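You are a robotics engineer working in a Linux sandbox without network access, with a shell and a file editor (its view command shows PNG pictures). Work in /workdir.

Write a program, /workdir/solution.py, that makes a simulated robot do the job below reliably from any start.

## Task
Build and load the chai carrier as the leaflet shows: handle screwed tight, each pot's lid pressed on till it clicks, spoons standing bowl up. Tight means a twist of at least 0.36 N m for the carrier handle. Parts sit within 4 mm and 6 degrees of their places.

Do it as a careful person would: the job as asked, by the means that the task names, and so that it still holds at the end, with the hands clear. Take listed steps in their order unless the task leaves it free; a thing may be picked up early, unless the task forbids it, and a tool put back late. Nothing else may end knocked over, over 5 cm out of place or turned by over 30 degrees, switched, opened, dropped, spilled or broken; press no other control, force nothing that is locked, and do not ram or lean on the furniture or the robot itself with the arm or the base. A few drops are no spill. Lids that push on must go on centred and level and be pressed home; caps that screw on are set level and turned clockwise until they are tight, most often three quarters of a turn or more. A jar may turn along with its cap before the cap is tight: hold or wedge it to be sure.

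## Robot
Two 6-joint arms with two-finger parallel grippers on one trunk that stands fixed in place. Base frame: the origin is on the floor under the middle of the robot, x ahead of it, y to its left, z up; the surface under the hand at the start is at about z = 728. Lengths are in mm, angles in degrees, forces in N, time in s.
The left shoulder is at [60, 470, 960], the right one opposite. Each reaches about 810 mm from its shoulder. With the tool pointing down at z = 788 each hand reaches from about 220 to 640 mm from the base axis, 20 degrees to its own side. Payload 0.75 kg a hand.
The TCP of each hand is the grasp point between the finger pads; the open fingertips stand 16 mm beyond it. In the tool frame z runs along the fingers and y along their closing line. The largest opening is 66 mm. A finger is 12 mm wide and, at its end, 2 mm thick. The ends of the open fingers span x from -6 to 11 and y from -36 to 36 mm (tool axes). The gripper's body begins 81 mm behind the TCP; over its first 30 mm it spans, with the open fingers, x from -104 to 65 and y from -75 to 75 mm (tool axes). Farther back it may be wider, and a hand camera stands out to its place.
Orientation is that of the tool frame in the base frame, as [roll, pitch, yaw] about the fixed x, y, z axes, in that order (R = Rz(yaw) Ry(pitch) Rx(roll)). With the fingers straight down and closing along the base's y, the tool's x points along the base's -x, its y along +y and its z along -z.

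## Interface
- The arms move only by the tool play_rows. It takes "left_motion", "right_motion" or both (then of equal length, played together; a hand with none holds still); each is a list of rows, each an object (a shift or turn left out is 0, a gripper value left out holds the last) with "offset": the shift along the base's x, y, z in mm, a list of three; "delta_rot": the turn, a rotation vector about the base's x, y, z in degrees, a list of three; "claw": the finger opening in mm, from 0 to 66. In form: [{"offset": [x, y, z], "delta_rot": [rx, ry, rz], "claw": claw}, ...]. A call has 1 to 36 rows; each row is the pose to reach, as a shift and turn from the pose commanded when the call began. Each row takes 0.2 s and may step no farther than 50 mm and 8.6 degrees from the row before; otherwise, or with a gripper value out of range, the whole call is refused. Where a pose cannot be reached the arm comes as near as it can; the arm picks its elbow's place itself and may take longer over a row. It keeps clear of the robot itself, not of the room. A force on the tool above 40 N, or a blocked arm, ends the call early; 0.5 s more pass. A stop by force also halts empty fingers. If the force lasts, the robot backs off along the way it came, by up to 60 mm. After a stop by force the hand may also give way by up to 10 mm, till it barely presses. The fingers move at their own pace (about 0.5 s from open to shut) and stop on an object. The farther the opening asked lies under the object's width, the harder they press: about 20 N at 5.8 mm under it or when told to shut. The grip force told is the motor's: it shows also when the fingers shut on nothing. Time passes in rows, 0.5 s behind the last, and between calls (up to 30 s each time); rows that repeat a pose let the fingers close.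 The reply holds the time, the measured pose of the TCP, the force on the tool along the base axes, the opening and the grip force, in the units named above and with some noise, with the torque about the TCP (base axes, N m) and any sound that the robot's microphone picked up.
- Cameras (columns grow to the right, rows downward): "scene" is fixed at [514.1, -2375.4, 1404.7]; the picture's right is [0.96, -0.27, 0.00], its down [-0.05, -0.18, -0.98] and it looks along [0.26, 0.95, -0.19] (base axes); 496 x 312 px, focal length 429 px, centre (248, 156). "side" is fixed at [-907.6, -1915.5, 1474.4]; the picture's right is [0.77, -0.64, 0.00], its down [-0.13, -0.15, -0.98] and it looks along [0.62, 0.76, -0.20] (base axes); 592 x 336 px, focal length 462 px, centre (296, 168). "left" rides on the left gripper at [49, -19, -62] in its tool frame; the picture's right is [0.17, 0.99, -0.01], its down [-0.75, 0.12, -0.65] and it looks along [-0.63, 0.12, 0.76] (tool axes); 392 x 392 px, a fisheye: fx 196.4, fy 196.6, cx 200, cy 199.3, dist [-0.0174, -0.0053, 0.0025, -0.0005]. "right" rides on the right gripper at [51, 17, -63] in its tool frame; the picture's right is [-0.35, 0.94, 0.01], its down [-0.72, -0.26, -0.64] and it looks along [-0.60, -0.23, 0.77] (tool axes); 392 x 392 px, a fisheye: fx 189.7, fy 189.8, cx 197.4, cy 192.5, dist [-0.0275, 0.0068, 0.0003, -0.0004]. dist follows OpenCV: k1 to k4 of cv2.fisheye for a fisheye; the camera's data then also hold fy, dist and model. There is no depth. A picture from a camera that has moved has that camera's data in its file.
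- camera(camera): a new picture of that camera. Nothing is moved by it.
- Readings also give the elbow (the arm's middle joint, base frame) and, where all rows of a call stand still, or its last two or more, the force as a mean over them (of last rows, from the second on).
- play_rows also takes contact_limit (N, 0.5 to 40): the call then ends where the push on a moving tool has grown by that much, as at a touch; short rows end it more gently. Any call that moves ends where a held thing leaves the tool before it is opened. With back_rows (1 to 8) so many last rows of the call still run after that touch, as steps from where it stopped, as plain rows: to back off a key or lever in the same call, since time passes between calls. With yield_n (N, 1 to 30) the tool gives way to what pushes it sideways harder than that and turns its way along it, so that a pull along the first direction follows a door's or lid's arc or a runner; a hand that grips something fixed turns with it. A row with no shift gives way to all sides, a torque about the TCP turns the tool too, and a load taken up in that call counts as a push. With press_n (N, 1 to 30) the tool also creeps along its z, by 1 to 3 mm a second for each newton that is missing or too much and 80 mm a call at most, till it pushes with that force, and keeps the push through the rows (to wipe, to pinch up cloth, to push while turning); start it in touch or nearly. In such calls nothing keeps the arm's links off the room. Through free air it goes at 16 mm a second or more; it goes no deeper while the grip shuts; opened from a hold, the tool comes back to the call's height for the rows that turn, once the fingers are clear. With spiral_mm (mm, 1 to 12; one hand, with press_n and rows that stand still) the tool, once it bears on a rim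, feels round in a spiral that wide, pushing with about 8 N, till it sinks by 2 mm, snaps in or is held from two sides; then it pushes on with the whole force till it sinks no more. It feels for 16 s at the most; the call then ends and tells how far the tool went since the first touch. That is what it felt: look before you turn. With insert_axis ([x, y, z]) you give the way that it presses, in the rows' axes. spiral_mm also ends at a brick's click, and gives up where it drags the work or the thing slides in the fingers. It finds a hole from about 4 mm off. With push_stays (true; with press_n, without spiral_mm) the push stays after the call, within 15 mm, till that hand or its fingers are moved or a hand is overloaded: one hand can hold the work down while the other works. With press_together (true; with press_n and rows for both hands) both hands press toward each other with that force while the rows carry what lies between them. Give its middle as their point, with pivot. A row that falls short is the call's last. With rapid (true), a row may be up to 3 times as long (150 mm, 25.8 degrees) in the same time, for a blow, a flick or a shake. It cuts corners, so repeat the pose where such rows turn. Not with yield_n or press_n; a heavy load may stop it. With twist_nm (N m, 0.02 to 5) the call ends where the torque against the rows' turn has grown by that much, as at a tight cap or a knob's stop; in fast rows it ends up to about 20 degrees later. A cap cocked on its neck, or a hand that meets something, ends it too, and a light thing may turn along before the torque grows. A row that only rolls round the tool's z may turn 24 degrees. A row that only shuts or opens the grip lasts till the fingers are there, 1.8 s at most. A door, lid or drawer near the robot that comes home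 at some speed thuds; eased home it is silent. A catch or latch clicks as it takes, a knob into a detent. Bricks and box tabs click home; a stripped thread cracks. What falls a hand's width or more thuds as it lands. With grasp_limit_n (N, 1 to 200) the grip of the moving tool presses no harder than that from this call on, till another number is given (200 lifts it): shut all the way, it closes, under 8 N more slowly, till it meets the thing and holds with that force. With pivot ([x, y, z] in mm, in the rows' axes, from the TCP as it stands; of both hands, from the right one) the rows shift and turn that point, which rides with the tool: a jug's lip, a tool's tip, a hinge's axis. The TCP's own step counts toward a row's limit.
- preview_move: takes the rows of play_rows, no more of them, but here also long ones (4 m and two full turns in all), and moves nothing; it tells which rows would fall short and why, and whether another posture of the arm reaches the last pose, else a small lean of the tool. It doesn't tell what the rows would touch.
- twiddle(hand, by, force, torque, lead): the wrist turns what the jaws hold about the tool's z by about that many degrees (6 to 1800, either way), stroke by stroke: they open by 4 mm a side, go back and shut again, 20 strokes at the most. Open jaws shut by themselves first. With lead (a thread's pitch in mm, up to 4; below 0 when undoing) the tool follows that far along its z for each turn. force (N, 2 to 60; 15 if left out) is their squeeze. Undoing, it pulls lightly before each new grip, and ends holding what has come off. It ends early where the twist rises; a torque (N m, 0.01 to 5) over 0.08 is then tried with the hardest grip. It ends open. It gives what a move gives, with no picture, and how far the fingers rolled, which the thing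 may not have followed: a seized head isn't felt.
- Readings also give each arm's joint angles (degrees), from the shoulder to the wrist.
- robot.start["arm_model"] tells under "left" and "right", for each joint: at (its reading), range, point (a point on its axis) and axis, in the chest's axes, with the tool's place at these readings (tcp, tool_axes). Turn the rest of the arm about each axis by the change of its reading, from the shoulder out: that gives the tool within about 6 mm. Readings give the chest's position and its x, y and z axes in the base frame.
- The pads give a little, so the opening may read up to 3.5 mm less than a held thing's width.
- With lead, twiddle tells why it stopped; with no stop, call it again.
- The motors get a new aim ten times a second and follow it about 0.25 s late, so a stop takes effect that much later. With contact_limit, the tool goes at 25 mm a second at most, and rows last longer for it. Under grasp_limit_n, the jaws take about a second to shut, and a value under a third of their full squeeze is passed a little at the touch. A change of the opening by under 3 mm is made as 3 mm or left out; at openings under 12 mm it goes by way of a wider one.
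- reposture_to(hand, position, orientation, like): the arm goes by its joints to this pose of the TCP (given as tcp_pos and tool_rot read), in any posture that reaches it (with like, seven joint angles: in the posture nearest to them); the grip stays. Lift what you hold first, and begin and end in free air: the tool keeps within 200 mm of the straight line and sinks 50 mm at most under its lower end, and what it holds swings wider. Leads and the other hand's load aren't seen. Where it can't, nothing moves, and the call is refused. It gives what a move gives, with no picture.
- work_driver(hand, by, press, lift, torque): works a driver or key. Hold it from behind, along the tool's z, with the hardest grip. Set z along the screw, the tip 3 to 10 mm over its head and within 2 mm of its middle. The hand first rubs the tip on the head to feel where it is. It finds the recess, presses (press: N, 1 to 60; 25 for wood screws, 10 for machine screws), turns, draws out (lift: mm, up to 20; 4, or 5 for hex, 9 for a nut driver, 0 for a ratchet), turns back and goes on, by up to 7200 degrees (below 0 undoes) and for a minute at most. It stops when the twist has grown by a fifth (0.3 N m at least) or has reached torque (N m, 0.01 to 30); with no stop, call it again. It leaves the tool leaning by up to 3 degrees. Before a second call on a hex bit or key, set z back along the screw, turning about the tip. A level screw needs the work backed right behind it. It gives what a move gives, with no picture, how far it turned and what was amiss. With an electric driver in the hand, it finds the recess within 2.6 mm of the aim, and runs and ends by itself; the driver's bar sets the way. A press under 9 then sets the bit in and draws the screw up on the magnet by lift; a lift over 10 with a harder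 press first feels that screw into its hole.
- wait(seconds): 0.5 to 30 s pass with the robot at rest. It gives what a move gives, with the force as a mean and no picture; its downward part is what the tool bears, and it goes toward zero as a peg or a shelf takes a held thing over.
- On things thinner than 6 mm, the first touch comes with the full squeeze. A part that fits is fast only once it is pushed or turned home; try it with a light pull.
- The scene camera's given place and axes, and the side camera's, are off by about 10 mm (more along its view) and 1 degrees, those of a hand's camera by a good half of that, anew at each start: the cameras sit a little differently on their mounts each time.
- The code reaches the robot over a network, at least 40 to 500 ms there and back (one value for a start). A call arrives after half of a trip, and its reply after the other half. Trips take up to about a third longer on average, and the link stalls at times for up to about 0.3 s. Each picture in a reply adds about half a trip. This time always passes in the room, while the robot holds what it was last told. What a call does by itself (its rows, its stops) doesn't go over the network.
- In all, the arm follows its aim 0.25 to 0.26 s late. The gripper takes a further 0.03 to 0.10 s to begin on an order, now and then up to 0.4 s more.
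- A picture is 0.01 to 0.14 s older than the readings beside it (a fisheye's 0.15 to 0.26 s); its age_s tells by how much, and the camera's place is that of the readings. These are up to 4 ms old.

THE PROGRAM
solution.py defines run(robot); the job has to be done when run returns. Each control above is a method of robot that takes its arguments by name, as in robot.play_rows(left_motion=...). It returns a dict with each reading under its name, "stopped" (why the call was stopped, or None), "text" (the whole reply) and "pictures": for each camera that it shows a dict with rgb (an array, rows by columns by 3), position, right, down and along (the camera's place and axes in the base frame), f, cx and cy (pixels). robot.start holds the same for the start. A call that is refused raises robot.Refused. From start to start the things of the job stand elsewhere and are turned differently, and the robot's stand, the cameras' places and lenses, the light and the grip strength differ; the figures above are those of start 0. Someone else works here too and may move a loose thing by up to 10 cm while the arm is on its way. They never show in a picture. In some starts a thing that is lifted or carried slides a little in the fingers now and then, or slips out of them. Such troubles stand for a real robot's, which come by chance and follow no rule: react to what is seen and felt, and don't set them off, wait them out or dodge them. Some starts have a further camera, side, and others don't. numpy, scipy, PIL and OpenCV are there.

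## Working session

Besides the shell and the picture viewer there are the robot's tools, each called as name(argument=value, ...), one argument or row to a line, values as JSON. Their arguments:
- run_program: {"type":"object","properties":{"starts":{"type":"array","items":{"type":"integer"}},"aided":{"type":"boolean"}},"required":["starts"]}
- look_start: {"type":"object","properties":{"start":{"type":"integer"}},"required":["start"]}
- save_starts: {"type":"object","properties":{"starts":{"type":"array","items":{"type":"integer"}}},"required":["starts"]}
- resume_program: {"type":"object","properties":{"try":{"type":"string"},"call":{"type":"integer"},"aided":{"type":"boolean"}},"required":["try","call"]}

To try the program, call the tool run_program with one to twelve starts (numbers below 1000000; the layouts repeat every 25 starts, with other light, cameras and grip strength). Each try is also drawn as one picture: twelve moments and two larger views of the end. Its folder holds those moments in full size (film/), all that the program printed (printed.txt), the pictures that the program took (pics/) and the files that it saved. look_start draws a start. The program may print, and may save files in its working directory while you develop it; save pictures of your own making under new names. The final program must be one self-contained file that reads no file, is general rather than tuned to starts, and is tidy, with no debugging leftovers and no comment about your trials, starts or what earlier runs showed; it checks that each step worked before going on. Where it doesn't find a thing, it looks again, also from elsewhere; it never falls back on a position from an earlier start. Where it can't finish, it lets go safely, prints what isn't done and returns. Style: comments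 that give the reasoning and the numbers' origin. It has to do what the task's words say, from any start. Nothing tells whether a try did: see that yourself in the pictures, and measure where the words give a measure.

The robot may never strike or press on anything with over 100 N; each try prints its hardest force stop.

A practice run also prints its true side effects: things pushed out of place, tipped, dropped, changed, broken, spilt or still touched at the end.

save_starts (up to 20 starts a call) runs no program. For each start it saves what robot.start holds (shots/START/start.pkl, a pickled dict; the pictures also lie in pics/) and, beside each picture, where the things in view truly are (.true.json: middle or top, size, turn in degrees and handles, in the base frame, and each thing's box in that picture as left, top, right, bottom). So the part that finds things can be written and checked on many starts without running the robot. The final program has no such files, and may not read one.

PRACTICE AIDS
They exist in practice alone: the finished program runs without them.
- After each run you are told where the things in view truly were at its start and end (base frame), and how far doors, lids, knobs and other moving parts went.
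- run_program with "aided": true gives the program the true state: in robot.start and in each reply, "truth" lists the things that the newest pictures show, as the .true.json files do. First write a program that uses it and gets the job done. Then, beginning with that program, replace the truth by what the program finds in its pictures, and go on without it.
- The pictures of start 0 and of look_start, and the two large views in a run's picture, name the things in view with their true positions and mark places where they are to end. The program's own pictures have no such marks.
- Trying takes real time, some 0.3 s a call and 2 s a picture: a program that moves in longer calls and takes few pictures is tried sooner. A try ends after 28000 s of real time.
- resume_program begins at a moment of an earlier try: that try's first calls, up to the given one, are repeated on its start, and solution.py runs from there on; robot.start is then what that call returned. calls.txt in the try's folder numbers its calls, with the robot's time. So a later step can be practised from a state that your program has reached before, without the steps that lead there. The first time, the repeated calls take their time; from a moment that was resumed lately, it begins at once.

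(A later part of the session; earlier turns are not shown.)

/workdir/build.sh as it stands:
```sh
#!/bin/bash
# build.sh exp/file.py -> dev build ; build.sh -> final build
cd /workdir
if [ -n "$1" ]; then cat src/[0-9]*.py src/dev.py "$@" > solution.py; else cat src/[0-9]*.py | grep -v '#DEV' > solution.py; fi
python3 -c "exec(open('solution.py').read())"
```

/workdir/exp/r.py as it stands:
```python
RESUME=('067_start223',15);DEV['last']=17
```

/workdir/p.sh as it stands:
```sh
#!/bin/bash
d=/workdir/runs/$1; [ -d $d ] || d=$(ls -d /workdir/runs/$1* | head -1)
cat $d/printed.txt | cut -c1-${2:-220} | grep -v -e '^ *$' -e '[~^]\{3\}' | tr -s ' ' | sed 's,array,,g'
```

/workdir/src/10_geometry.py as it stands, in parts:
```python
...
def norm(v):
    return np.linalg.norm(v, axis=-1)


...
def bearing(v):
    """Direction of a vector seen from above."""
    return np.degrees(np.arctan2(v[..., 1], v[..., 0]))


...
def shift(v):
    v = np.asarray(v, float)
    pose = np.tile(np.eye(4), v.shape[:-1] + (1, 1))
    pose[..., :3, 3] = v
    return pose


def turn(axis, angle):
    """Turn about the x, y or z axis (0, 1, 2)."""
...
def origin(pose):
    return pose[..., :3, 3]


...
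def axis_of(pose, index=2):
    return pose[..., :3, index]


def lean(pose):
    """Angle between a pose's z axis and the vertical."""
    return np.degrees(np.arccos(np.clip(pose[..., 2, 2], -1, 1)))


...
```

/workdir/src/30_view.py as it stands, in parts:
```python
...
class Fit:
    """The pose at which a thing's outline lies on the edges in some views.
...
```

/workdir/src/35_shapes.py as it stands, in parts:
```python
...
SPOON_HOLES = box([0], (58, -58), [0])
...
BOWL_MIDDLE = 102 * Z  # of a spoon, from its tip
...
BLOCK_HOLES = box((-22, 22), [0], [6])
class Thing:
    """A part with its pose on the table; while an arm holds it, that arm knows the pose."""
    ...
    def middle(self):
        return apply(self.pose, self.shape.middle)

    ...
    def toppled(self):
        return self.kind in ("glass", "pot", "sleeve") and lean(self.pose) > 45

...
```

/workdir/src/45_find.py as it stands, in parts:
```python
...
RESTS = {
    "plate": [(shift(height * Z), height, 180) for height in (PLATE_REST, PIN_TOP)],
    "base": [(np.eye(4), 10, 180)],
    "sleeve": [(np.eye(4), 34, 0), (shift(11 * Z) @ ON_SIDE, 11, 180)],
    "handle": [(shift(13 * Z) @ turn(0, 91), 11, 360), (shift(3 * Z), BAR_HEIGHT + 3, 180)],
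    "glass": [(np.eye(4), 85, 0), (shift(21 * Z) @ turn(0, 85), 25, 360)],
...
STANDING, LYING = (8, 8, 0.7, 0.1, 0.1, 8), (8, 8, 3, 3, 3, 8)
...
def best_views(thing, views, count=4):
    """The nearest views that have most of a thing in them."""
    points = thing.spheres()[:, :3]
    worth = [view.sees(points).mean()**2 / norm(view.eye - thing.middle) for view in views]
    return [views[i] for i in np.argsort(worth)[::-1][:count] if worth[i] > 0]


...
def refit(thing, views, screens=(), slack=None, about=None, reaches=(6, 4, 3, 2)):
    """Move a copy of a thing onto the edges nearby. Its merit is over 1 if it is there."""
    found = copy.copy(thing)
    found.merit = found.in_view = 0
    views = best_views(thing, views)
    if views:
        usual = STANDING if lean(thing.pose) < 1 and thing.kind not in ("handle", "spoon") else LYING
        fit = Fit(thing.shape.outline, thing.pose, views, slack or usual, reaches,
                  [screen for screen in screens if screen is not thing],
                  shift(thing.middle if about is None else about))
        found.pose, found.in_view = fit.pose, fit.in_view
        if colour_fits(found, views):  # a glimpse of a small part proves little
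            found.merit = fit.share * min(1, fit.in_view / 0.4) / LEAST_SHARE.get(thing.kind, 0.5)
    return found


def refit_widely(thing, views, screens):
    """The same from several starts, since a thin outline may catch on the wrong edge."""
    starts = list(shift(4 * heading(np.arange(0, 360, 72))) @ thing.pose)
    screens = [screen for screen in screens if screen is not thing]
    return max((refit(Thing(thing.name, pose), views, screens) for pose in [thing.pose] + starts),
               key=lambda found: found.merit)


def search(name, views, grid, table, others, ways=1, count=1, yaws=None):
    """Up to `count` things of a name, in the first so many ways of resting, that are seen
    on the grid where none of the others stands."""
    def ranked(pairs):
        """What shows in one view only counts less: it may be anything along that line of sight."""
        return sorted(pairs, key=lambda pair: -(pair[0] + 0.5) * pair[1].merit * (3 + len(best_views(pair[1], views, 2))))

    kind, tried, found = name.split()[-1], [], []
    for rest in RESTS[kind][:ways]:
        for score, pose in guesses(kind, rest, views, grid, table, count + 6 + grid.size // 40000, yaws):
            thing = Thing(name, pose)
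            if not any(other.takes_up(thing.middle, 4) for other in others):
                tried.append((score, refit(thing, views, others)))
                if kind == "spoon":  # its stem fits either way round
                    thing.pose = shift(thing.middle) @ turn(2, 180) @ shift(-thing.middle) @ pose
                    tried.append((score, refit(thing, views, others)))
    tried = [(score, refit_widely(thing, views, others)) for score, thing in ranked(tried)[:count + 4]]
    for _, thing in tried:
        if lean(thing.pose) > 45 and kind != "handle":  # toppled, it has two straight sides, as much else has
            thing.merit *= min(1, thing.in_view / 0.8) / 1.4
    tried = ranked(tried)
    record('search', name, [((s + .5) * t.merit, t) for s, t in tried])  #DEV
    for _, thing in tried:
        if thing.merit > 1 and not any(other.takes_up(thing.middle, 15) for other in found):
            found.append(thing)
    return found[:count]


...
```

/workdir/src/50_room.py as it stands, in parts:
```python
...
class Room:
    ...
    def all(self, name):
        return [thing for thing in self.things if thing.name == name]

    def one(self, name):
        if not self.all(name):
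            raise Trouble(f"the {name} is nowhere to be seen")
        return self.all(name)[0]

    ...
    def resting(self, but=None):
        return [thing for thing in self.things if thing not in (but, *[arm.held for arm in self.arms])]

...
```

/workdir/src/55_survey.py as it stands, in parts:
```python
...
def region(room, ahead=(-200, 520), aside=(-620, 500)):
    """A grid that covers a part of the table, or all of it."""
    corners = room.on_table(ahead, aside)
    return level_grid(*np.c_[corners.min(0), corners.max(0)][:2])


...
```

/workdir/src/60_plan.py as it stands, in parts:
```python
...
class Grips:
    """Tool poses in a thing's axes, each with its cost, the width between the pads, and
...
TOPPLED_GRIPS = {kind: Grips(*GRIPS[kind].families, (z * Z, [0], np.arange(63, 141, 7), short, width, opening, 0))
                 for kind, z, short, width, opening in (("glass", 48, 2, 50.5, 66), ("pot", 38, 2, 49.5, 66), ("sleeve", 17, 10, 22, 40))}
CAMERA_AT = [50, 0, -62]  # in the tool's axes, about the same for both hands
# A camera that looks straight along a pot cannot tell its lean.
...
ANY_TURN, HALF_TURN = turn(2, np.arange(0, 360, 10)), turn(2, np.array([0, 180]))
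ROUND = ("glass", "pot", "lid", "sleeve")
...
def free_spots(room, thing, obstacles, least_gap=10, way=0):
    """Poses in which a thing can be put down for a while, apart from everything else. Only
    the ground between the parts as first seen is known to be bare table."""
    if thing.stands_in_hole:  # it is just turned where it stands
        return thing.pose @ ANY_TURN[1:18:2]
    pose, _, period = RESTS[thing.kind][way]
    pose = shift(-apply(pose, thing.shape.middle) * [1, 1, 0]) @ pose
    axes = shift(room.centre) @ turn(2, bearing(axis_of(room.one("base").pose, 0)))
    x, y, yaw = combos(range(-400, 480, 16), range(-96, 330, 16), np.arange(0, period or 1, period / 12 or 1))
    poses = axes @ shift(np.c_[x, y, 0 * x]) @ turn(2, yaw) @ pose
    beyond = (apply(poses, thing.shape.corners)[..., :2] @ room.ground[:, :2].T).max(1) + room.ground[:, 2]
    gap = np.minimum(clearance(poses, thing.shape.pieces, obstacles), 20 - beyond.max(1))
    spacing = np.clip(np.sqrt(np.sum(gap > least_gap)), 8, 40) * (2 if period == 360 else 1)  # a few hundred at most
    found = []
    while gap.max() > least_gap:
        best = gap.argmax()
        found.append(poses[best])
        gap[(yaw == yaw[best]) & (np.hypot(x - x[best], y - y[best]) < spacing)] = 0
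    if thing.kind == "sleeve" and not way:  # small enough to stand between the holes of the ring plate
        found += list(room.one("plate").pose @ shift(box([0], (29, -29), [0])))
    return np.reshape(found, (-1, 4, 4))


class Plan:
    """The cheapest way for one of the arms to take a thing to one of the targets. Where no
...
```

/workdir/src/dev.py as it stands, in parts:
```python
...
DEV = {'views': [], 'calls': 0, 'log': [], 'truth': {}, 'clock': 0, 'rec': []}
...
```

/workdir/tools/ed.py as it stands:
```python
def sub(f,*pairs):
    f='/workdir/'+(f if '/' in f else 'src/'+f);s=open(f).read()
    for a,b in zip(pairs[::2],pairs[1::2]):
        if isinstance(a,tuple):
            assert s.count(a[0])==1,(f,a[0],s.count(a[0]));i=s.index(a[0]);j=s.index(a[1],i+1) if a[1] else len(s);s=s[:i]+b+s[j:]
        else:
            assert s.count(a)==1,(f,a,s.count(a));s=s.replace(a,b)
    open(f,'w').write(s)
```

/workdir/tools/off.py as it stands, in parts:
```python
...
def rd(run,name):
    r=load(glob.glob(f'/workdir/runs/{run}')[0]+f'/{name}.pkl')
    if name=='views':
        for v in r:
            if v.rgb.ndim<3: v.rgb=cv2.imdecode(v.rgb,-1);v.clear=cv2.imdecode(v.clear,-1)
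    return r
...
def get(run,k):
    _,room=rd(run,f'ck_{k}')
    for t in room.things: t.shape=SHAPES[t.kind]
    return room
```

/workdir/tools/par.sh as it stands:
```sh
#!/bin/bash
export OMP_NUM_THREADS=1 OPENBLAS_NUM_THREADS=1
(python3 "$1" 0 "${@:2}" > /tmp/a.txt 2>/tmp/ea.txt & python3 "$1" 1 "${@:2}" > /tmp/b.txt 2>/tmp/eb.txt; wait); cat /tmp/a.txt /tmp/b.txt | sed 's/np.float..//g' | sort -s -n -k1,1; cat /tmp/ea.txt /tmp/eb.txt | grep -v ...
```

```bash
cd /workdir && ./p.sh 072_start223 | cut -c1-160 | grep -v "^ *$" | grep -v carrier | head -60
```

```text
[795/0] PLAN spoon right True 1.98 19.13 20.0 [-1.1 0. 87.3] [448.8 -98.6 742.2]
[798/1] seen spoon 1.58 [-0.5 0.1 -0. -0.2 -0.6 -2.6]
[800/1] at [ 0.1 0.4 -0.2 0.3 0.1 0.2]
[801/1] width 4.2 [-2. 1.1 0.2 -0.2 -0.4 0.3]
[803/2] hold spoon 1.0 65 [-0.5 0.3 -0.1 0. -2. -0.5] 4.2
[806/3] hold spoon 0.74 65 [ 0.1 -0.4 -0. -0.1 -0.2 2.7] 4.2
[809/3] over [-0.6 0.1 4.2]
[810/3] enter None [ -2.2 -0.4 -10.9] [-16.5 -14.1 0.1]
[812/3] down True [0.4 1.1 0.7] [(([-1., 57.]), 16.0, 2)]
[815/4] INSPECT spoon 0.72 1.19 0.53 [0.3 0.2 1.5] 2.95 [(([-2., 57.]), 4.0, 3)]
[815/4] spoon shows 0.66
[815/4] CHECKPOINT 16 clock 1433.3
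[815/4] PLAN spoon right True 1.39 18.08 17.5 [ 0.6 -0. 87.3] [333.9 -95.3 743.5]
[819/5] seen spoon 1.5 [-0. -0.2 -0. 0.3 0.1 -4.2]
[823/5] at [ 0.1 -1. -0.2 0.2 0.2 -0. ]
[824/5] width 4.2 [-0.4 -0. -0.5 0. 0. -0. ]
[826/6] hold spoon 0.98 65 [-0.2 0.5 -0.1 0. -0.6 -2.2] 4.5
[829/7] hold spoon 0.91 65 [-0.1 0.3 0. 0. -0.4 -0.4] 4.5
[834/7] over [0.7 0.3 4. ]
[835/7] enter None [ 3. -0.8 -6.5] [2.4 3.5 4.6]
[837/7] down True [0.9 1.2 0.8] [(([ 0., -59.]), 16.0, 1)]
[840/8] INSPECT spoon 0.38 0.95 0.52 [ 1.7 -2.8 1.1] 0.88 [(([ 3.1, -61. ]), 4.0, 3)]
[840/8] spoon shows 1.03
[840/8] CHECKPOINT 17 clock 1474.2
real 81 MB 154 cpu 12
```

```bash
cd /workdir && grep -n "FINGER\b\|FINGER_SEEN\|def finger_pieces" -A3 src/30_view.py | head -40; grep -n "toppled" src/*.py
```

```text
8:FINGER_SEEN = [np.vstack([box((8.1, -3.7), (0, 2.6), [16]), box((19, -5), (3.5, 26), [-38])]),
9-               np.array([[x, y, z] for y in (3.5, 28) for x, z in
10-                         ((-5, -38), (19, -38), (24, -44), (24, -52), (17, -75), (-18, -75), (-6, -54))])]
11-# To the touch it is bulkier: its back runs straight from the tip to its slide on the rail.
12:FINGER_FELT = [np.vstack(FINGER_SEEN + [box((-31, 25), (3.5, 40), [-76])])]
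13-STEP, RIDGE = 0, 1  # an outline shows as a change of colour, or as a thin bright line
14-
15-
--
35:def finger_pieces(opening, finger=FINGER_FELT):
36-    return [(piece + opening / 2 * Y) * [1, side, 1] for side in (1, -1) for piece in finger]
37-
38-
--
67:        for piece in finger_pieces(self.opening, FINGER_SEEN):
68-            self.clear &= 1 - self.cover(apply(self.tool, piece))
69-
70-    @property
src/35_shapes.py:167:    def toppled(self):
src/45_find.py:143:        if lean(thing.pose) > 45 and kind != "handle":  # toppled, it has two straight sides, as much else has
src/50_room.py:181:        if arm.held and arm.held.kind in KEPT_LEVEL and not arm.held.toppled:
src/55_survey.py:131:    """A toppled pot has the same outline either way round: look at its ends, as far as the arms get."""
src/55_survey.py:177:        for pot in [other for other in room.things if other.kind == "pot" and other.toppled]:
src/60_plan.py:45:# A part that has toppled may also be taken by its middle, to be turned round as it lies.
src/60_plan.py:147:        arms, grips = arms or room.arms, grips or (TOPPLED_GRIPS if thing.toppled else GRIPS)[thing.kind]
src/60_plan.py:163:            spots = np.vstack([free_spots(room, thing, now, way=way) for way in range(1 + thing.toppled)])
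src/70_skills.py:62:    if thing.toppled:  # seen end on, it hardly shows how it is turned
src/80_job.py:390:        if height > PLATE_SEAT:  # it has not been turned yet, so it may have toppled
```

```bash
cd /workdir/tools && cat > e.py <<'E'
from ed import *
sub('35_shapes.py','''("glass", "pot", "sleeve") and lean''','''("glass", "pot", "sleeve", "spoon") and lean''')
sub('45_find.py','''        if lean(thing.pose) > 45 and kind != "handle":  # toppled, it has two straight sides, as much else has
            thing.merit *= min(1, thing.in_view / 0.8) / 1.4
''','''        if thing.toppled:  # it has two straight sides, as much else has
            thing.merit *= min(1, thing.in_view / 0.8) / (1.2 if kind == "spoon" else 1.4)
''','''        usual = STANDING if lean(thing.pose) < 1 and thing.kind not in ("handle", "spoon") else LYING
''','''        flat = thing.toppled if thing.kind == "spoon" else lean(thing.pose) < 1 and thing.kind != "handle"
        usual = STANDING if flat else LYING
''')
sub('60_plan.py','''CAMERA_AT = [50''','''# A spoon lies so low that only the fingers' lower corners get past its stem, by 2.3 mm.
TOPPLED_GRIPS["spoon"] = Grips(*[(z * Z, [90], (90 - slant, 90 + slant), 13.7 + slant / 10, 6, 20, slant / 30)
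                                 for z in (60, 76) for slant in range(0, 36, 7)])
CAMERA_AT = [50''','''        return thing.pose @ ANY_TURN[1:18:2]
    pose, _, period = RESTS[thing.kind][way]
''','''        return thing.pose @ ANY_TURN[1:18:2]
    if thing.kind == "spoon" and not way:
        holes = room.one("block").pose @ shift(BLOCK_HOLES)
        return np.vstack([hole @ ANY_TURN[:18] for hole in holes
                          if not any(norm(origin(spoon.pose) - origin(hole)) < 10 for spoon in room.all("spoon"))])
    pose, _, period = RESTS[thing.kind][-way]
''','''    """Poses in which a thing can be put down for a while, apart from everything else. Only
    the ground between the parts as first seen is known to be bare table."""''','''    """Poses in which a thing can be put down for a while, as usual (way 0) or on its side (1).
    Only the ground between the parts as first seen is known to be bare table."""''')
sub('70_skills.py','''    if thing.toppled:  # seen end on''','''    if thing.toppled and thing.kind in ROUND:  # seen end on''')
E
python3 e.py; cat > x.py <<'E'
from off import *
run='068_start235'
R=rd(run,'rec');V=rd(run,'views')
room=get(run,16)
if sys.argv[1]=='0':
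  for n in (170,192,210,228,246):
    DEV['rec']=[]
    f=search('spoon',V[n-17:n],region(room),room.table,room.resting(),2)
    print(n,len(f),[(t.middle.round(),round(bearing(axis_of(t.pose))),round(t.merit,2)) for s,t in DEV['rec'][-1][3][1][:3]])
for xy in ([440,-163],[500,-100],[520,150],[330,-100])[int(sys.argv[1])::2]:
  for yaw in (22,112,202,292):
    t=Thing('spoon',shift([*xy,room.table])@turn(2,yaw)@shift([0,60,0])@RESTS['spoon'][0][0])
    room.things.append(t)
    out=[];t0=time.time()
    for room.reserve in (2.5,.75):
        p=Plan(room,t,room.one('base').pose@shift(SPOON_HOLES[1]+14*Z)@ANY_TURN,relay=True);out+=[round(p.cost,1),p.final,round(lean(p.target)),round(180-lean(p.grip)),'|']
    print(xy,yaw,*out,round(time.time()-t0))
    room.things.pop()
E
./par.sh x.py
```

```text
[440, -163] 22 7.0 True 0 55 | 7.0 True 0 55 | 6
[440, -163] 112 12.7 False 0 69 | 12.7 False 0 69 | 6
[440, -163] 202 inf True 0 90 | inf True 0 90 | 1
[440, -163] 292 15.5 False 90 90 | 15.1 False 90 90 | 6
[520, 150] 22 21.7 False 90 90 | 14.0 False 90 90 | 6
[520, 150] 112 21.6 False 90 83 | 13.9 False 90 83 | 6
[520, 150] 202 13.4 False 0 55 | 6.2 True 0 55 | 6
[520, 150] 292 21.2 False 90 76 | 13.6 False 90 76 | 6
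[500, -100] 22 6.9 True 0 55 | 6.2 True 0 55 | 5
[500, -100] 112 15.8 False 90 90 | 15.5 False 90 90 | 5
[500, -100] 202 15.8 False 90 90 | 15.5 False 90 90 | 5
[500, -100] 292 13.5 False 0 76 | 7.4 True 0 55 | 5
[330, -100] 22 7.1 True 0 55 | 7.1 True 0 55 | 5
[330, -100] 112 inf True 0 90 | 21.8 False 90 125 | 3
[330, -100] 202 16.4 False 90 97 | 16.1 False 90 97 | 6
[330, -100] 292 13.0 False 0 69 | 13.0 False 0 69 | 6
170 1 [(array([ 443., -163.,  729.]), -68, 1.13), (array([ 438., -163.,  728.]), 113, (1.03)), (array([666., 368., 728.]), 26, 0.86)]
192 1 [(array([ 443., -163.,  728.]), -68, 1.11), (array([ 438., -163.,  728.]), 113, 1.0), (array([731.,   7., 729.]), 111, (0.78))]
210 1 [(array([ 442., -162.,  729.]), 114, 1.0), (array([666., 367., 729.]), 28, (0.85)), (array([ 248., -271.,  729.]), -171, (1.05))]
228 1 [(array([ 443., -164.,  729.]), -68, 1.16), (array([ 438., -162.,  728.]), 113, (1.01)), (array([666., 368., 729.]), 29, 0.86)]
246 1 [(array([631., 291., 728.]), -73, (1.1)), (array([ 438., -164.,  728.]), 117, 1.0), (array([666., 368., 729.]), 28, (0.89))]
```

```bash
cd /workdir/tools && sed -n '/^class Fit/,$p' ../src/30_view.py | head -90; sed -n '/^class Shape/,/^[A-Z]/p' ../src/35_shapes.py
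```

```text
class Fit:
    """The pose at which a thing's outline lies on the edges in some views.

    outline(eye) gives the outline in the thing's own axes as seen from there. `slack` is
    how far the pose may plausibly be off the guess, along and about the axes of `about`.
    `share` tells how much of the visible outline found an edge within a pixel."""

    def __init__(self, outline, guess, views, slack, reaches=(6, 4, 3, 2, 2), screens=(), about=None):
        offset = np.eye(4) if about is None else inv(about) @ guess
        root = np.array([untwist(n) for n in offset @ NUDGES[1:] @ inv(offset)]) / 0.01 / np.maximum(slack, 0.01)
        prior = root @ root.T
        self.pose = guess
        for reach in reaches:
            slopes, misses, weights, seen = [], [], [], []
            for view in views:
                local = outline(apply(inv(self.pose), view.eye))
                points = placed(self.pose, local)
                found, normal, weight, visible = view.find_edges(points, reach)
                for screen in screens:
                    visible = visible & ~screen.hides(points[:, :3], view.eye)
                nudged = self.pose @ NUDGES
                miss = ((view.project(apply(nudged, local[:, :3])) - found) * normal).sum(-1)
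                slopes.append((miss[1:] - miss[0]).T / 0.01)
                misses.append(miss[0])
                weights.append(weight * visible)
                seen.append(visible)
            slope, miss, weight, seen = map(np.concatenate, (slopes, misses, weights, seen))
            drift, step = untwist(inv(guess) @ self.pose), np.zeros(6)
            for scale in np.array([1, 0.6, 0.4, 0.3, 0.3]) * reach:
                # Neighbouring points err together, so each counts as good to 1 px only.
                trust = weight / (1 + ((miss + slope @ step) / scale)**2)**2
                self.firmness = slope.T @ (slope * trust[:, None])
                step = -np.linalg.solve(self.firmness + prior, slope.T @ (trust * miss) + prior @ drift)
            self.pose = self.pose @ twist(step)
        self.count, self.in_view = int(seen.sum()), seen.mean()
        self.share = float(weight @ (np.abs(miss + slope @ step) < 1)) / max(self.count, 1)
        self.doubt = np.sqrt(np.diag(np.linalg.inv(self.firmness + prior)))


NUDGES = np.array([twist(v) for v in np.vstack([np.zeros(6), 0.01 * np.eye(6)])])
CELL = 2.0  # the step of the level grids on which things are searched for


def level_grid(x_range, y_range, cell=CELL):
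    xs, ys = np.meshgrid(np.arange(*x_range, cell), np.arange(*y_range, cell), indexing="ij")
    return np.dstack([xs, ys, 0 * xs]).astype(float)


def patch(spot, half, cell=CELL):
    return level_grid((-half, half), (-half, half), cell) + spot * [1, 1, 0]


def edge_field(tone, clear, sigma=1.0, floor=0.03):
    """Edge direction at each pixel as (cos, sin) of twice its angle, scaled by a strength
    that saturates at 1, so that dark-on-light and light-on-dark count alike."""
    tone = blur(tone, sigma)
    d0, d1 = np.gradient(tone, axis=(0, 1))
    a, b, c = (d0 * d0).sum(2), (d1 * d1).sum(2), (d0 * d1).sum(2)
    clear = cv2.erode(np.uint8(clear), np.ones((3, 3)))
    return np.float32(np.dstack([a - b, 2 * c]) * (clear / (a + b + floor**2))[..., None])


def circle_score(field, radius):
    """How much of a circle of that radius (cells) about each cell lies on edges along it."""
    span = np.arange(-int(radius) - 3, int(radius) + 4)
    i, j = np.meshgrid(span, span, indexing="ij")
    band = np.exp(-0.5 * (np.hypot(i, j) - radius)**2)
    angle = 2 * np.arctan2(j, i)
    return sum(cv2.filter2D(field[..., k], -1, np.float32(band * wave(angle) / band.sum()),
                            borderType=cv2.BORDER_CONSTANT) for k, wave in enumerate((np.cos, np.sin)))


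class Shape:
    """A solid of cones, boxes and ovals in its own axes, with z = 0 at its foot. It gives
    its outline for the cameras, convex pieces for when it is carried, and spheres for when
    it is in the way."""

    def __init__(self, cones=(), boxes=(), ovals=(), lines=(), spacing=4.0, see_through=False):
        self.cones, self.ovals, self.spacing, self.see_through = cones, ovals, spacing, see_through
        self.pieces, lines, balls = [], list(lines), []
        ends = [(*point, radius) for a, b, ra, rb in cones for point, radius in ((a, ra), (b, rb))]
        for a, b, ra, rb in cones:
            rims = [(frame(point, b - a, Y), radius) for point, radius in ((a, ra), (b, rb))]
            self.pieces.append(np.vstack([placed(at, ring(0, r, 14))[:, :3] for at, r in rims]))
            for at, r in rims:
                balls += [spheres(placed(at, ring(0, k * r, int(k * r * 0.7) + 3))[:, :3], 0.3) for k in (1, 0.6)]
                if not see_through and ends.count((*origin(at), r)) == 1:  # not a smooth joint
                    lines.append(placed(at, ring(0, r, int(5 * r / spacing) + 6)))
            part = np.linspace(0, 1, int(norm(b - a) / 8) + 3)[1:-1]
            balls.append(spheres(a + np.outer(part, b - a), np.minimum(
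                ra + part * (rb - ra), np.minimum(part, 1 - part) * norm(b - a))))
        for xs, ys, zs in boxes:
            corners = box(xs, ys, zs)
            self.pieces.append(corners)
            lines += [edge(a, b, int(norm(b - a) / spacing / 2) + 1)
                      for i, a in enumerate(corners) for b in corners[:i] if np.sum(a != b) == 1]
            balls.append(spheres(box(*[np.linspace(hi, lo, int((hi - lo) / spacing / 2.7) + 1)
                                       for lo, hi in (xs, ys, zs)]), 0.3))
        for centre, radii in ovals:
            self.pieces.append(centre + radii * unit(box(*[(-1, 0, 1)] * 3)))
            balls.append(spheres(self.pieces[-1], 0.5))
        self.lines, self.spheres = np.vstack(lines), np.vstack(balls)
        self.faces = [faces_of(piece) for piece in self.pieces]
        self.corners = np.vstack(self.pieces)
        self.middle = (self.corners.min(0) + self.corners.max(0)) / 2
        self.size = norm(self.corners - self.middle).max()

    def outline(self, eye):
        """The edges and contours that can be seen from a point."""
        lines = [self.lines]
        for a, b, ra, rb in self.cones:
            at = frame(a, b - a, eye - a)
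            away, _, height = apply(inv(at), eye)
            facing = (ra + (rb - ra) * height / norm(b - a)) / away
            if abs(facing) < 0.95:
                for out in heading(np.degrees(np.arccos(facing)) * np.array([1, -1])) @ at[:3, :3].T:
                    lines.append(edge(a + ra * out, b + rb * out, int(norm(b - a) / self.spacing) + 2))
        for centre, radii in self.ovals:
            circle = placed(frame(0 * Z, (eye - centre) / radii, X + Y + Z), ring(0, 1, 30))
            lines.append(np.c_[centre + circle[:, :3] * radii, unit(circle[:, 3:6] * radii), circle[:, 6]])
        lines = np.vstack(lines)
        return lines[~self.hides(lines[:, :3] + 0.3 * unit(eye - lines[:, :3]), eye, -0.1)]

    def hides(self, points, eye, margin):
        return behind([] if self.see_through else self.faces, points, eye, margin)


# The ring plate and the base have x along their length; the plate has z = 0 on its top.
BIG_HOLES = box((-128, -50, 50, 128), (40, -40), [0])
```

```bash
cd /workdir/tools && cat > e.py <<'E'
from ed import *
sub('45_find.py','''                if kind == "spoon":  # its stem fits either way round
                    thing.pose = shift(thing.middle) @ turn(2, 180) @ shift(-thing.middle) @ pose
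                    tried.append((score, refit(thing, views, others)))
''','','''    tried = [(score, refit_widely(thing, views, others)) for score, thing in ranked(tried)[:count + 4]]
''','''    closely = lying_spoon if kind == "spoon" else refit_widely
    tried = [(score, closely(thing, views, others)) for score, thing in ranked(tried)[:count + 4]]
''','''        if thing.toppled:  # it has two straight sides, as much else has
            thing.merit *= min(1, thing.in_view / 0.8) / (1.2 if kind == "spoon" else 1.4)
''','''        if thing.toppled:  # a round thing then has two straight sides, as much else has
            thing.merit *= min(1, thing.in_view / 0.8) / (1.4 if kind in ROUND else 1)
''','''def search(name,''','''def lying_spoon(spoon, views, screens):
    """A stem fits any thin line, and either way round; so the bowl has to fit by itself too."""
    def bowl(eye):
        outline = spoon.shape.outline(eye)
        return outline[outline[:, 2] > 87]

    tries = [refit(Thing("spoon", spoon.pose @ shift(along * Z) @ turn(1, angle) @ shift(-60 * Z)), views, screens)
             for along in (50, 60, 70) for angle in (0, 180)]
    for found in [found for found in tries if found.merit]:
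        fit = Fit(bowl, found.pose, best_views(found, views), np.ones(6), (2, 2), screens, found.pose @ shift(BOWL_MIDDLE))
        found.merit = np.sqrt(found.merit * fit.share * min(1, fit.in_view / 0.6) / 0.55)
    return max(tries, key=lambda found: found.merit)


def search(name,''')
E
python3 e.py; cat > x.py <<'E'
from off import *
run='068_start235'
R=rd(run,'rec');V=rd(run,'views')
room=get(run,16)
for n in (170,192,210,228,246)[int(sys.argv[1])::2]:
    DEV['rec']=[]
    f=search('spoon',V[n-17:n],region(room),room.table,room.resting(),2)
    print(n,len(f),[(t.middle.round(),round(bearing(axis_of(t.pose))),round(t.merit,2)) for s,t in DEV['rec'][-1][3][1][:4]])
E
./par.sh x.py
```

```text
170 1 [(array([ 443., -162.,  728.]), -68, (1.2)), (array([668., 361., 729.]), -156, (0.97)), (array([634., 296., 728.]), 102, (0.78)), (array([183., 515., 728.]), -86, (0.34))]
192 1 [(array([ 443., -163.,  729.]), -68, (1.25)), (array([668., 361., 728.]), -155, (1.03)), (array([635., 294., 729.]), 102, (0.72)), (array([179., 515., 728.]), 104, (0.41))]
210 1 [(array([ 441., -163.,  729.]), -66, (1.17)), (array([632., 293., 729.]), 99, (0.99)), (array([668., 361., 729.]), -157, (0.87)), (array([728.,   6., 729.]), 109, (0.46))]
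228 1 [(array([ 443., -163.,  729.]), -68, (1.18)), (array([668., 361., 728.]), -156, (1.09)), (array([634., 296., 729.]), 102, (0.74)), (array([736., 384., 728.]), 12, (0.78))]
246 0 [(array([632., 294., 729.]), 99, (0.93)), (array([668., 362., 729.]), -156, (0.83)), (array([ 441., -163.,  728.]), -66, (0.79)), (array([ 248., -272.,  729.]), 8, (0.54))]
```

```bash
cd /workdir && echo "RESUME=('068_start235',16);DEV['last']=17" > exp/r.py && ./build.sh exp/r.py
```

```text
(no output)
```

resume_program(
  try="068_start235",
  call=1000,
  aided=true,
)

```text
start 235: the program ran to its end; ended at 1875 s after 163 calls; force stops 0; side effects: none; picture: runs/073_start235/film.png
truly, at the start (base frame, mm): carrier base middle [538.0, 106.0, 755.0], turned -79.0 degrees; spacer sleeve middle [479.0, -290.0, 744.0], turned -127.0 degrees; ring plate middle [350.0, 88.0, 744.0], turned -76.0 degrees; cutting glass middle [305.0, 299.0, 769.0], turned -41.0 degrees; cutting glass middle [585.0, -160.0, 769.0], turned 18.0 degrees; cutting glass middle [224.0, 388.0, 769.0], turned 0.0 degrees; cutting glass middle [393.0, 355.0, 769.0], turned 146.0 degrees; cutting glass middle [548.0, 398.0, 769.0], turned 7.0 degrees; cutting glass middle [614.0, 505.0, 769.0], turned -144.0 degrees; white sugar pot middle [418.0, 458.0, 762.0], turned -132.0 degrees; green fennel pot middle [428.0, -318.0, 762.0], turned -53.0 degrees; stirring spoon middle [398.0, -167.0, 793.0], turned -104.0 degrees; stirring spoon middle [404.0, -208.0, 793.0], turned -5.0 degrees; carrier handle middle [450.0, -222.0, 738.0], turned 136.0 degrees; white pot lid middle [685.0, -229.0, 740.0], turned 57.0 degrees; green pot lid middle [570.0, -250.0, 740.0], turned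 86.0 degrees
truly, at the end (base frame, mm): carrier base middle [362.0, 94.0, 755.0], turned -79.0 degrees; ring plate middle [361.0, 93.0, 767.0], turned 101.0 degrees; cutting glass middle [331.0, 35.0, 774.0], turned -121.0 degrees; cutting glass middle [411.0, 50.0, 774.0], turned 108.0 degrees; cutting glass middle [377.0, 227.0, 774.0], turned 41.0 degrees; cutting glass middle [391.0, 150.0, 774.0], turned -94.0 degrees; cutting glass middle [312.0, 134.0, 774.0], turned 107.0 degrees; cutting glass middle [297.0, 211.0, 774.0], turned 177.0 degrees; white sugar pot middle [425.0, -25.0, 767.0], turned -81.0 degrees; green fennel pot middle [346.0, -40.0, 767.0], turned 57.0 degrees; stirring spoon middle [304.0, 84.0, 792.0], turned -178.0 degrees; stirring spoon middle [415.0, 101.0, 792.0], turned 112.0 degrees; carrier handle middle [362.0, 94.0, 839.0], turned -170.0 degrees; white pot lid middle [425.0, -25.0, 806.0], turned 128.0 degrees; green pot lid middle [346.0, -40.0, 806.0], turned 117.0 degrees; spoon block middle [395.0, -158.0, 745.0], turned -81.0 degrees
```

```bash
cd /workdir && ./p.sh 073_start235 | cut -c1-160 | grep -v "^ *$" | head -80
```

```text
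Trouble with the near spoon in its hole: no loose spoon is to be seen.
[1000/0] TROUBLE Trouble at insert>choose
[1006/1] carrier 0.93 301 [-0.6 0.2 0.6 0.1 0.1 0.2]
[1042/18] spoon [-22. 0. 6.] 0.81 0.43
[1042/18] spoon [22. 0. 6.] 0.73 0.42
[1042/18] spoon [ 33.8 -96.2 6. ] 0.77 0.59
[1042/18] spoon [ 52.2 -95. 6. ] 0.76 0.54
[1042/18] spoon [ -0.6 -30.3 5.9] 1.01 0.7
[1042/18] looked again [('spoon', ([ 367.8, -193.5, 791.7]), 84)]
[1042/18] PLAN spoon right True 0.94 20.07 20.0 [-1.1 0. 87.3] [301.6 80.8 740.3]
[1046/19] seen spoon 0.6 [ 0.8 0.7 0. -0.7 1. -6.6]
Trouble with the near spoon in its hole: the spoon is not where it should be.
[1046/19] TROUBLE Trouble at insert>fetch>pick>grasp>look_closely
[1051/20] carrier 0.93 300 [ 0.3 -0. 0.8 0.1 0. -0. ]
[1058/23] spoon [-22. 0. 6.] 0.49 0.23
[1058/23] spoon [22. 0. 6.] 0.39 0.25
[1058/23] spoon [-103.3 -40.9 6.6] 0.53 0.42
[1058/23] spoon [-96.3 -74.4 6.7] 0.53 0.38
[1093/40] spoon [-22. 0. 6.] 0.57 0.28
[1093/40] spoon [22. 0. 6.] 0.54 0.28
[1093/40] spoon [-103.3 -40.9 7.2] 0.46 0.27
[1093/40] looked again []
[1093/40] PLAN spoon left True inf 179.98 90.0 [ -0. -13.7 62.5] [301.6 80.5 740.4]
Trouble with the near spoon in its hole: no hand can get at the spoon.
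[1093/40] TROUBLE Trouble at insert>fetch>pick>grasp>get_ready
[1098/41] carrier 0.93 301 [-0.1 -0.1 0.6 0.1 0. 0. ]
[1105/44] spoon [-22. -0. 6.] 0.7 0.44
[1105/44] spoon [22. 0. 6.] 0.65 0.37
[1105/44] spoon [ -21.4 -126.2 7.2] 0.76 0.62
[1105/44] spoon [ 81.5 -101.5 7.2] 1.08 0.8
[1105/44] spoon [ 99.9 -100.3 7.2] 1.03 0.76
[1140/61] looked again []
[1140/61] PLAN spoon right True 7.29 34.97 55.0 [ 0. 15.5 83.8] [301.5 80.6 740.3]
[1144/62] seen spoon 1.68 [ 2.1 2. 0.1 -0. 0. -3. ]
[1149/62] at [-0.3 -2. -1. -0.1 0.3 -0.2]
[1150/62] width 4.4 [-0.7 -2. -1.2 -0.1 0.3 -0.2]
[1152/63] hold spoon 0.63 27 [-0.3 0.1 -0. -0.1 0.1 -2.9] 4.4
[1155/64] hold spoon 0.55 27 [-0.3 0. -0.1 -0.1 0.1 0.2] 4.4
[1155/64] carrier 0.87 108 [ 0.9 0.4 0.1 -0. -0. -0.1]
[1157/64] over [ 0. -0.6 2.3]
[1158/64] enter None [-0. 0.2 -6.5] [-3.4 -7.9 5.6]
[1160/64] down True [-1.6 0. -0.9] [(([ 1.3, -61.4]), 13.0, 2)]
[1163/65] carrier 0.87 216 [ 0.2 -0.4 0.4 -0. 0.1 0.1]
[1163/65] INSPECT spoon 0.91 1.55 0.51 [1.1 0.1 2.3] 0.83 [(([ -1.3, -58.8]), 5.0, 2)]
[1163/65] spoon shows 1.17
[1163/65] CHECKPOINT 17 clock 1874.6
real 224 MB 346 cpu 23
```

```bash
cd /workdir && grep -h "\] spoon \[" runs/0[456]*/printed.txt | awk '{m=$(NF-1); if (m>0.95 && $0 !~ /\[ *-?22\. +-?0\. /) print}' | sed 's/  */ /g' | sort | uniq | head -60; ./build.sh exp/full.py
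```

```text
[1083/210] spoon [ 21.1 -33.6 5.6] 0.97 0.63
[118/54] spoon [ 9.1 24.4 6.6] 1.32 0.89
[118/54] spoon [11. 26.4 6.6] 1.26 0.94
[67/30] spoon [ -30.7 -126.5 6.4] 1.19 0.94
[67/30] spoon [ -46.9 -105. 6.4] 0.99 0.78
[73/32] spoon [ 39.8 -34.9 5.7] 1.28 0.97
[73/32] spoon [16.5 17.9 5.7] 1.05 0.77
[73/32] spoon [54.6 14.6 5.7] 1.17 0.86
[84/38] spoon [ -3.2 -16.8 6.1] 0.97 0.72
[84/38] spoon [ 11.1 -95.9 7.3] 0.98 0.69
[84/38] spoon [ 24.4 -74.6 6.4] 1.11 0.96
[84/38] spoon [ 65.4 -96.4 6.7] 1.12 0.85
[84/38] spoon [ 79.2 -105.1 7.6] 1.01 0.84
[84/38] spoon [ 9.9 -27.8 6.9] 0.97 0.68
[84/38] spoon [-2.9 27.8 7.4] 1.06 0.73
[84/38] spoon [-35.2 -83.6 7. ] 1.29 0.94
[84/38] spoon [-39.1 -10.4 6.5] 1.24 0.94
[84/38] spoon [-39.7 -51.6 7. ] 0.96 0.66
[84/38] spoon [-39.9 4.5 7. ] 1.19 0.85
[84/38] spoon [-46.8 -1.8 6.9] 0.99 0.74
[84/38] spoon [-65.1 -98.6 6.5] 1.07 0.78
[84/38] spoon [-70.9 -98.8 6.9] 0.99 0.7
[84/38] spoon [-80.8 -93.7 6.6] 0.96 0.81
[84/38] spoon [-90.2 -3. 5.6] 0.96 0.79
[84/38] spoon [11. 24.5 6.3] 1.53 1.23
[84/38] spoon [11. 24.5 6.8] 1.65 1.22
[84/38] spoon [11.1 24.4 6.6] 1.42 1.16
[84/38] spoon [122.4 -22.2 7.8] 1.13 0.83
[84/38] spoon [126.9 -92.8 6.4] 1.38 0.88
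[84/38] spoon [23.1 25.1 6. ] 1.37 1.08
[883/168] spoon [ 67.6 -90.2 6. ] 1.56 1.23
[883/168] spoon [ 92.9 -108.3 6. ] 1.53 1.15
[898/173] spoon [ 28.5 -35.6 6.5] 1.07 0.83
[939/153] spoon [-102.2 19.6 6.8] 0.96 0.68
[952/196] spoon [-17.1 -19. 6.5] 1.07 0.85
```

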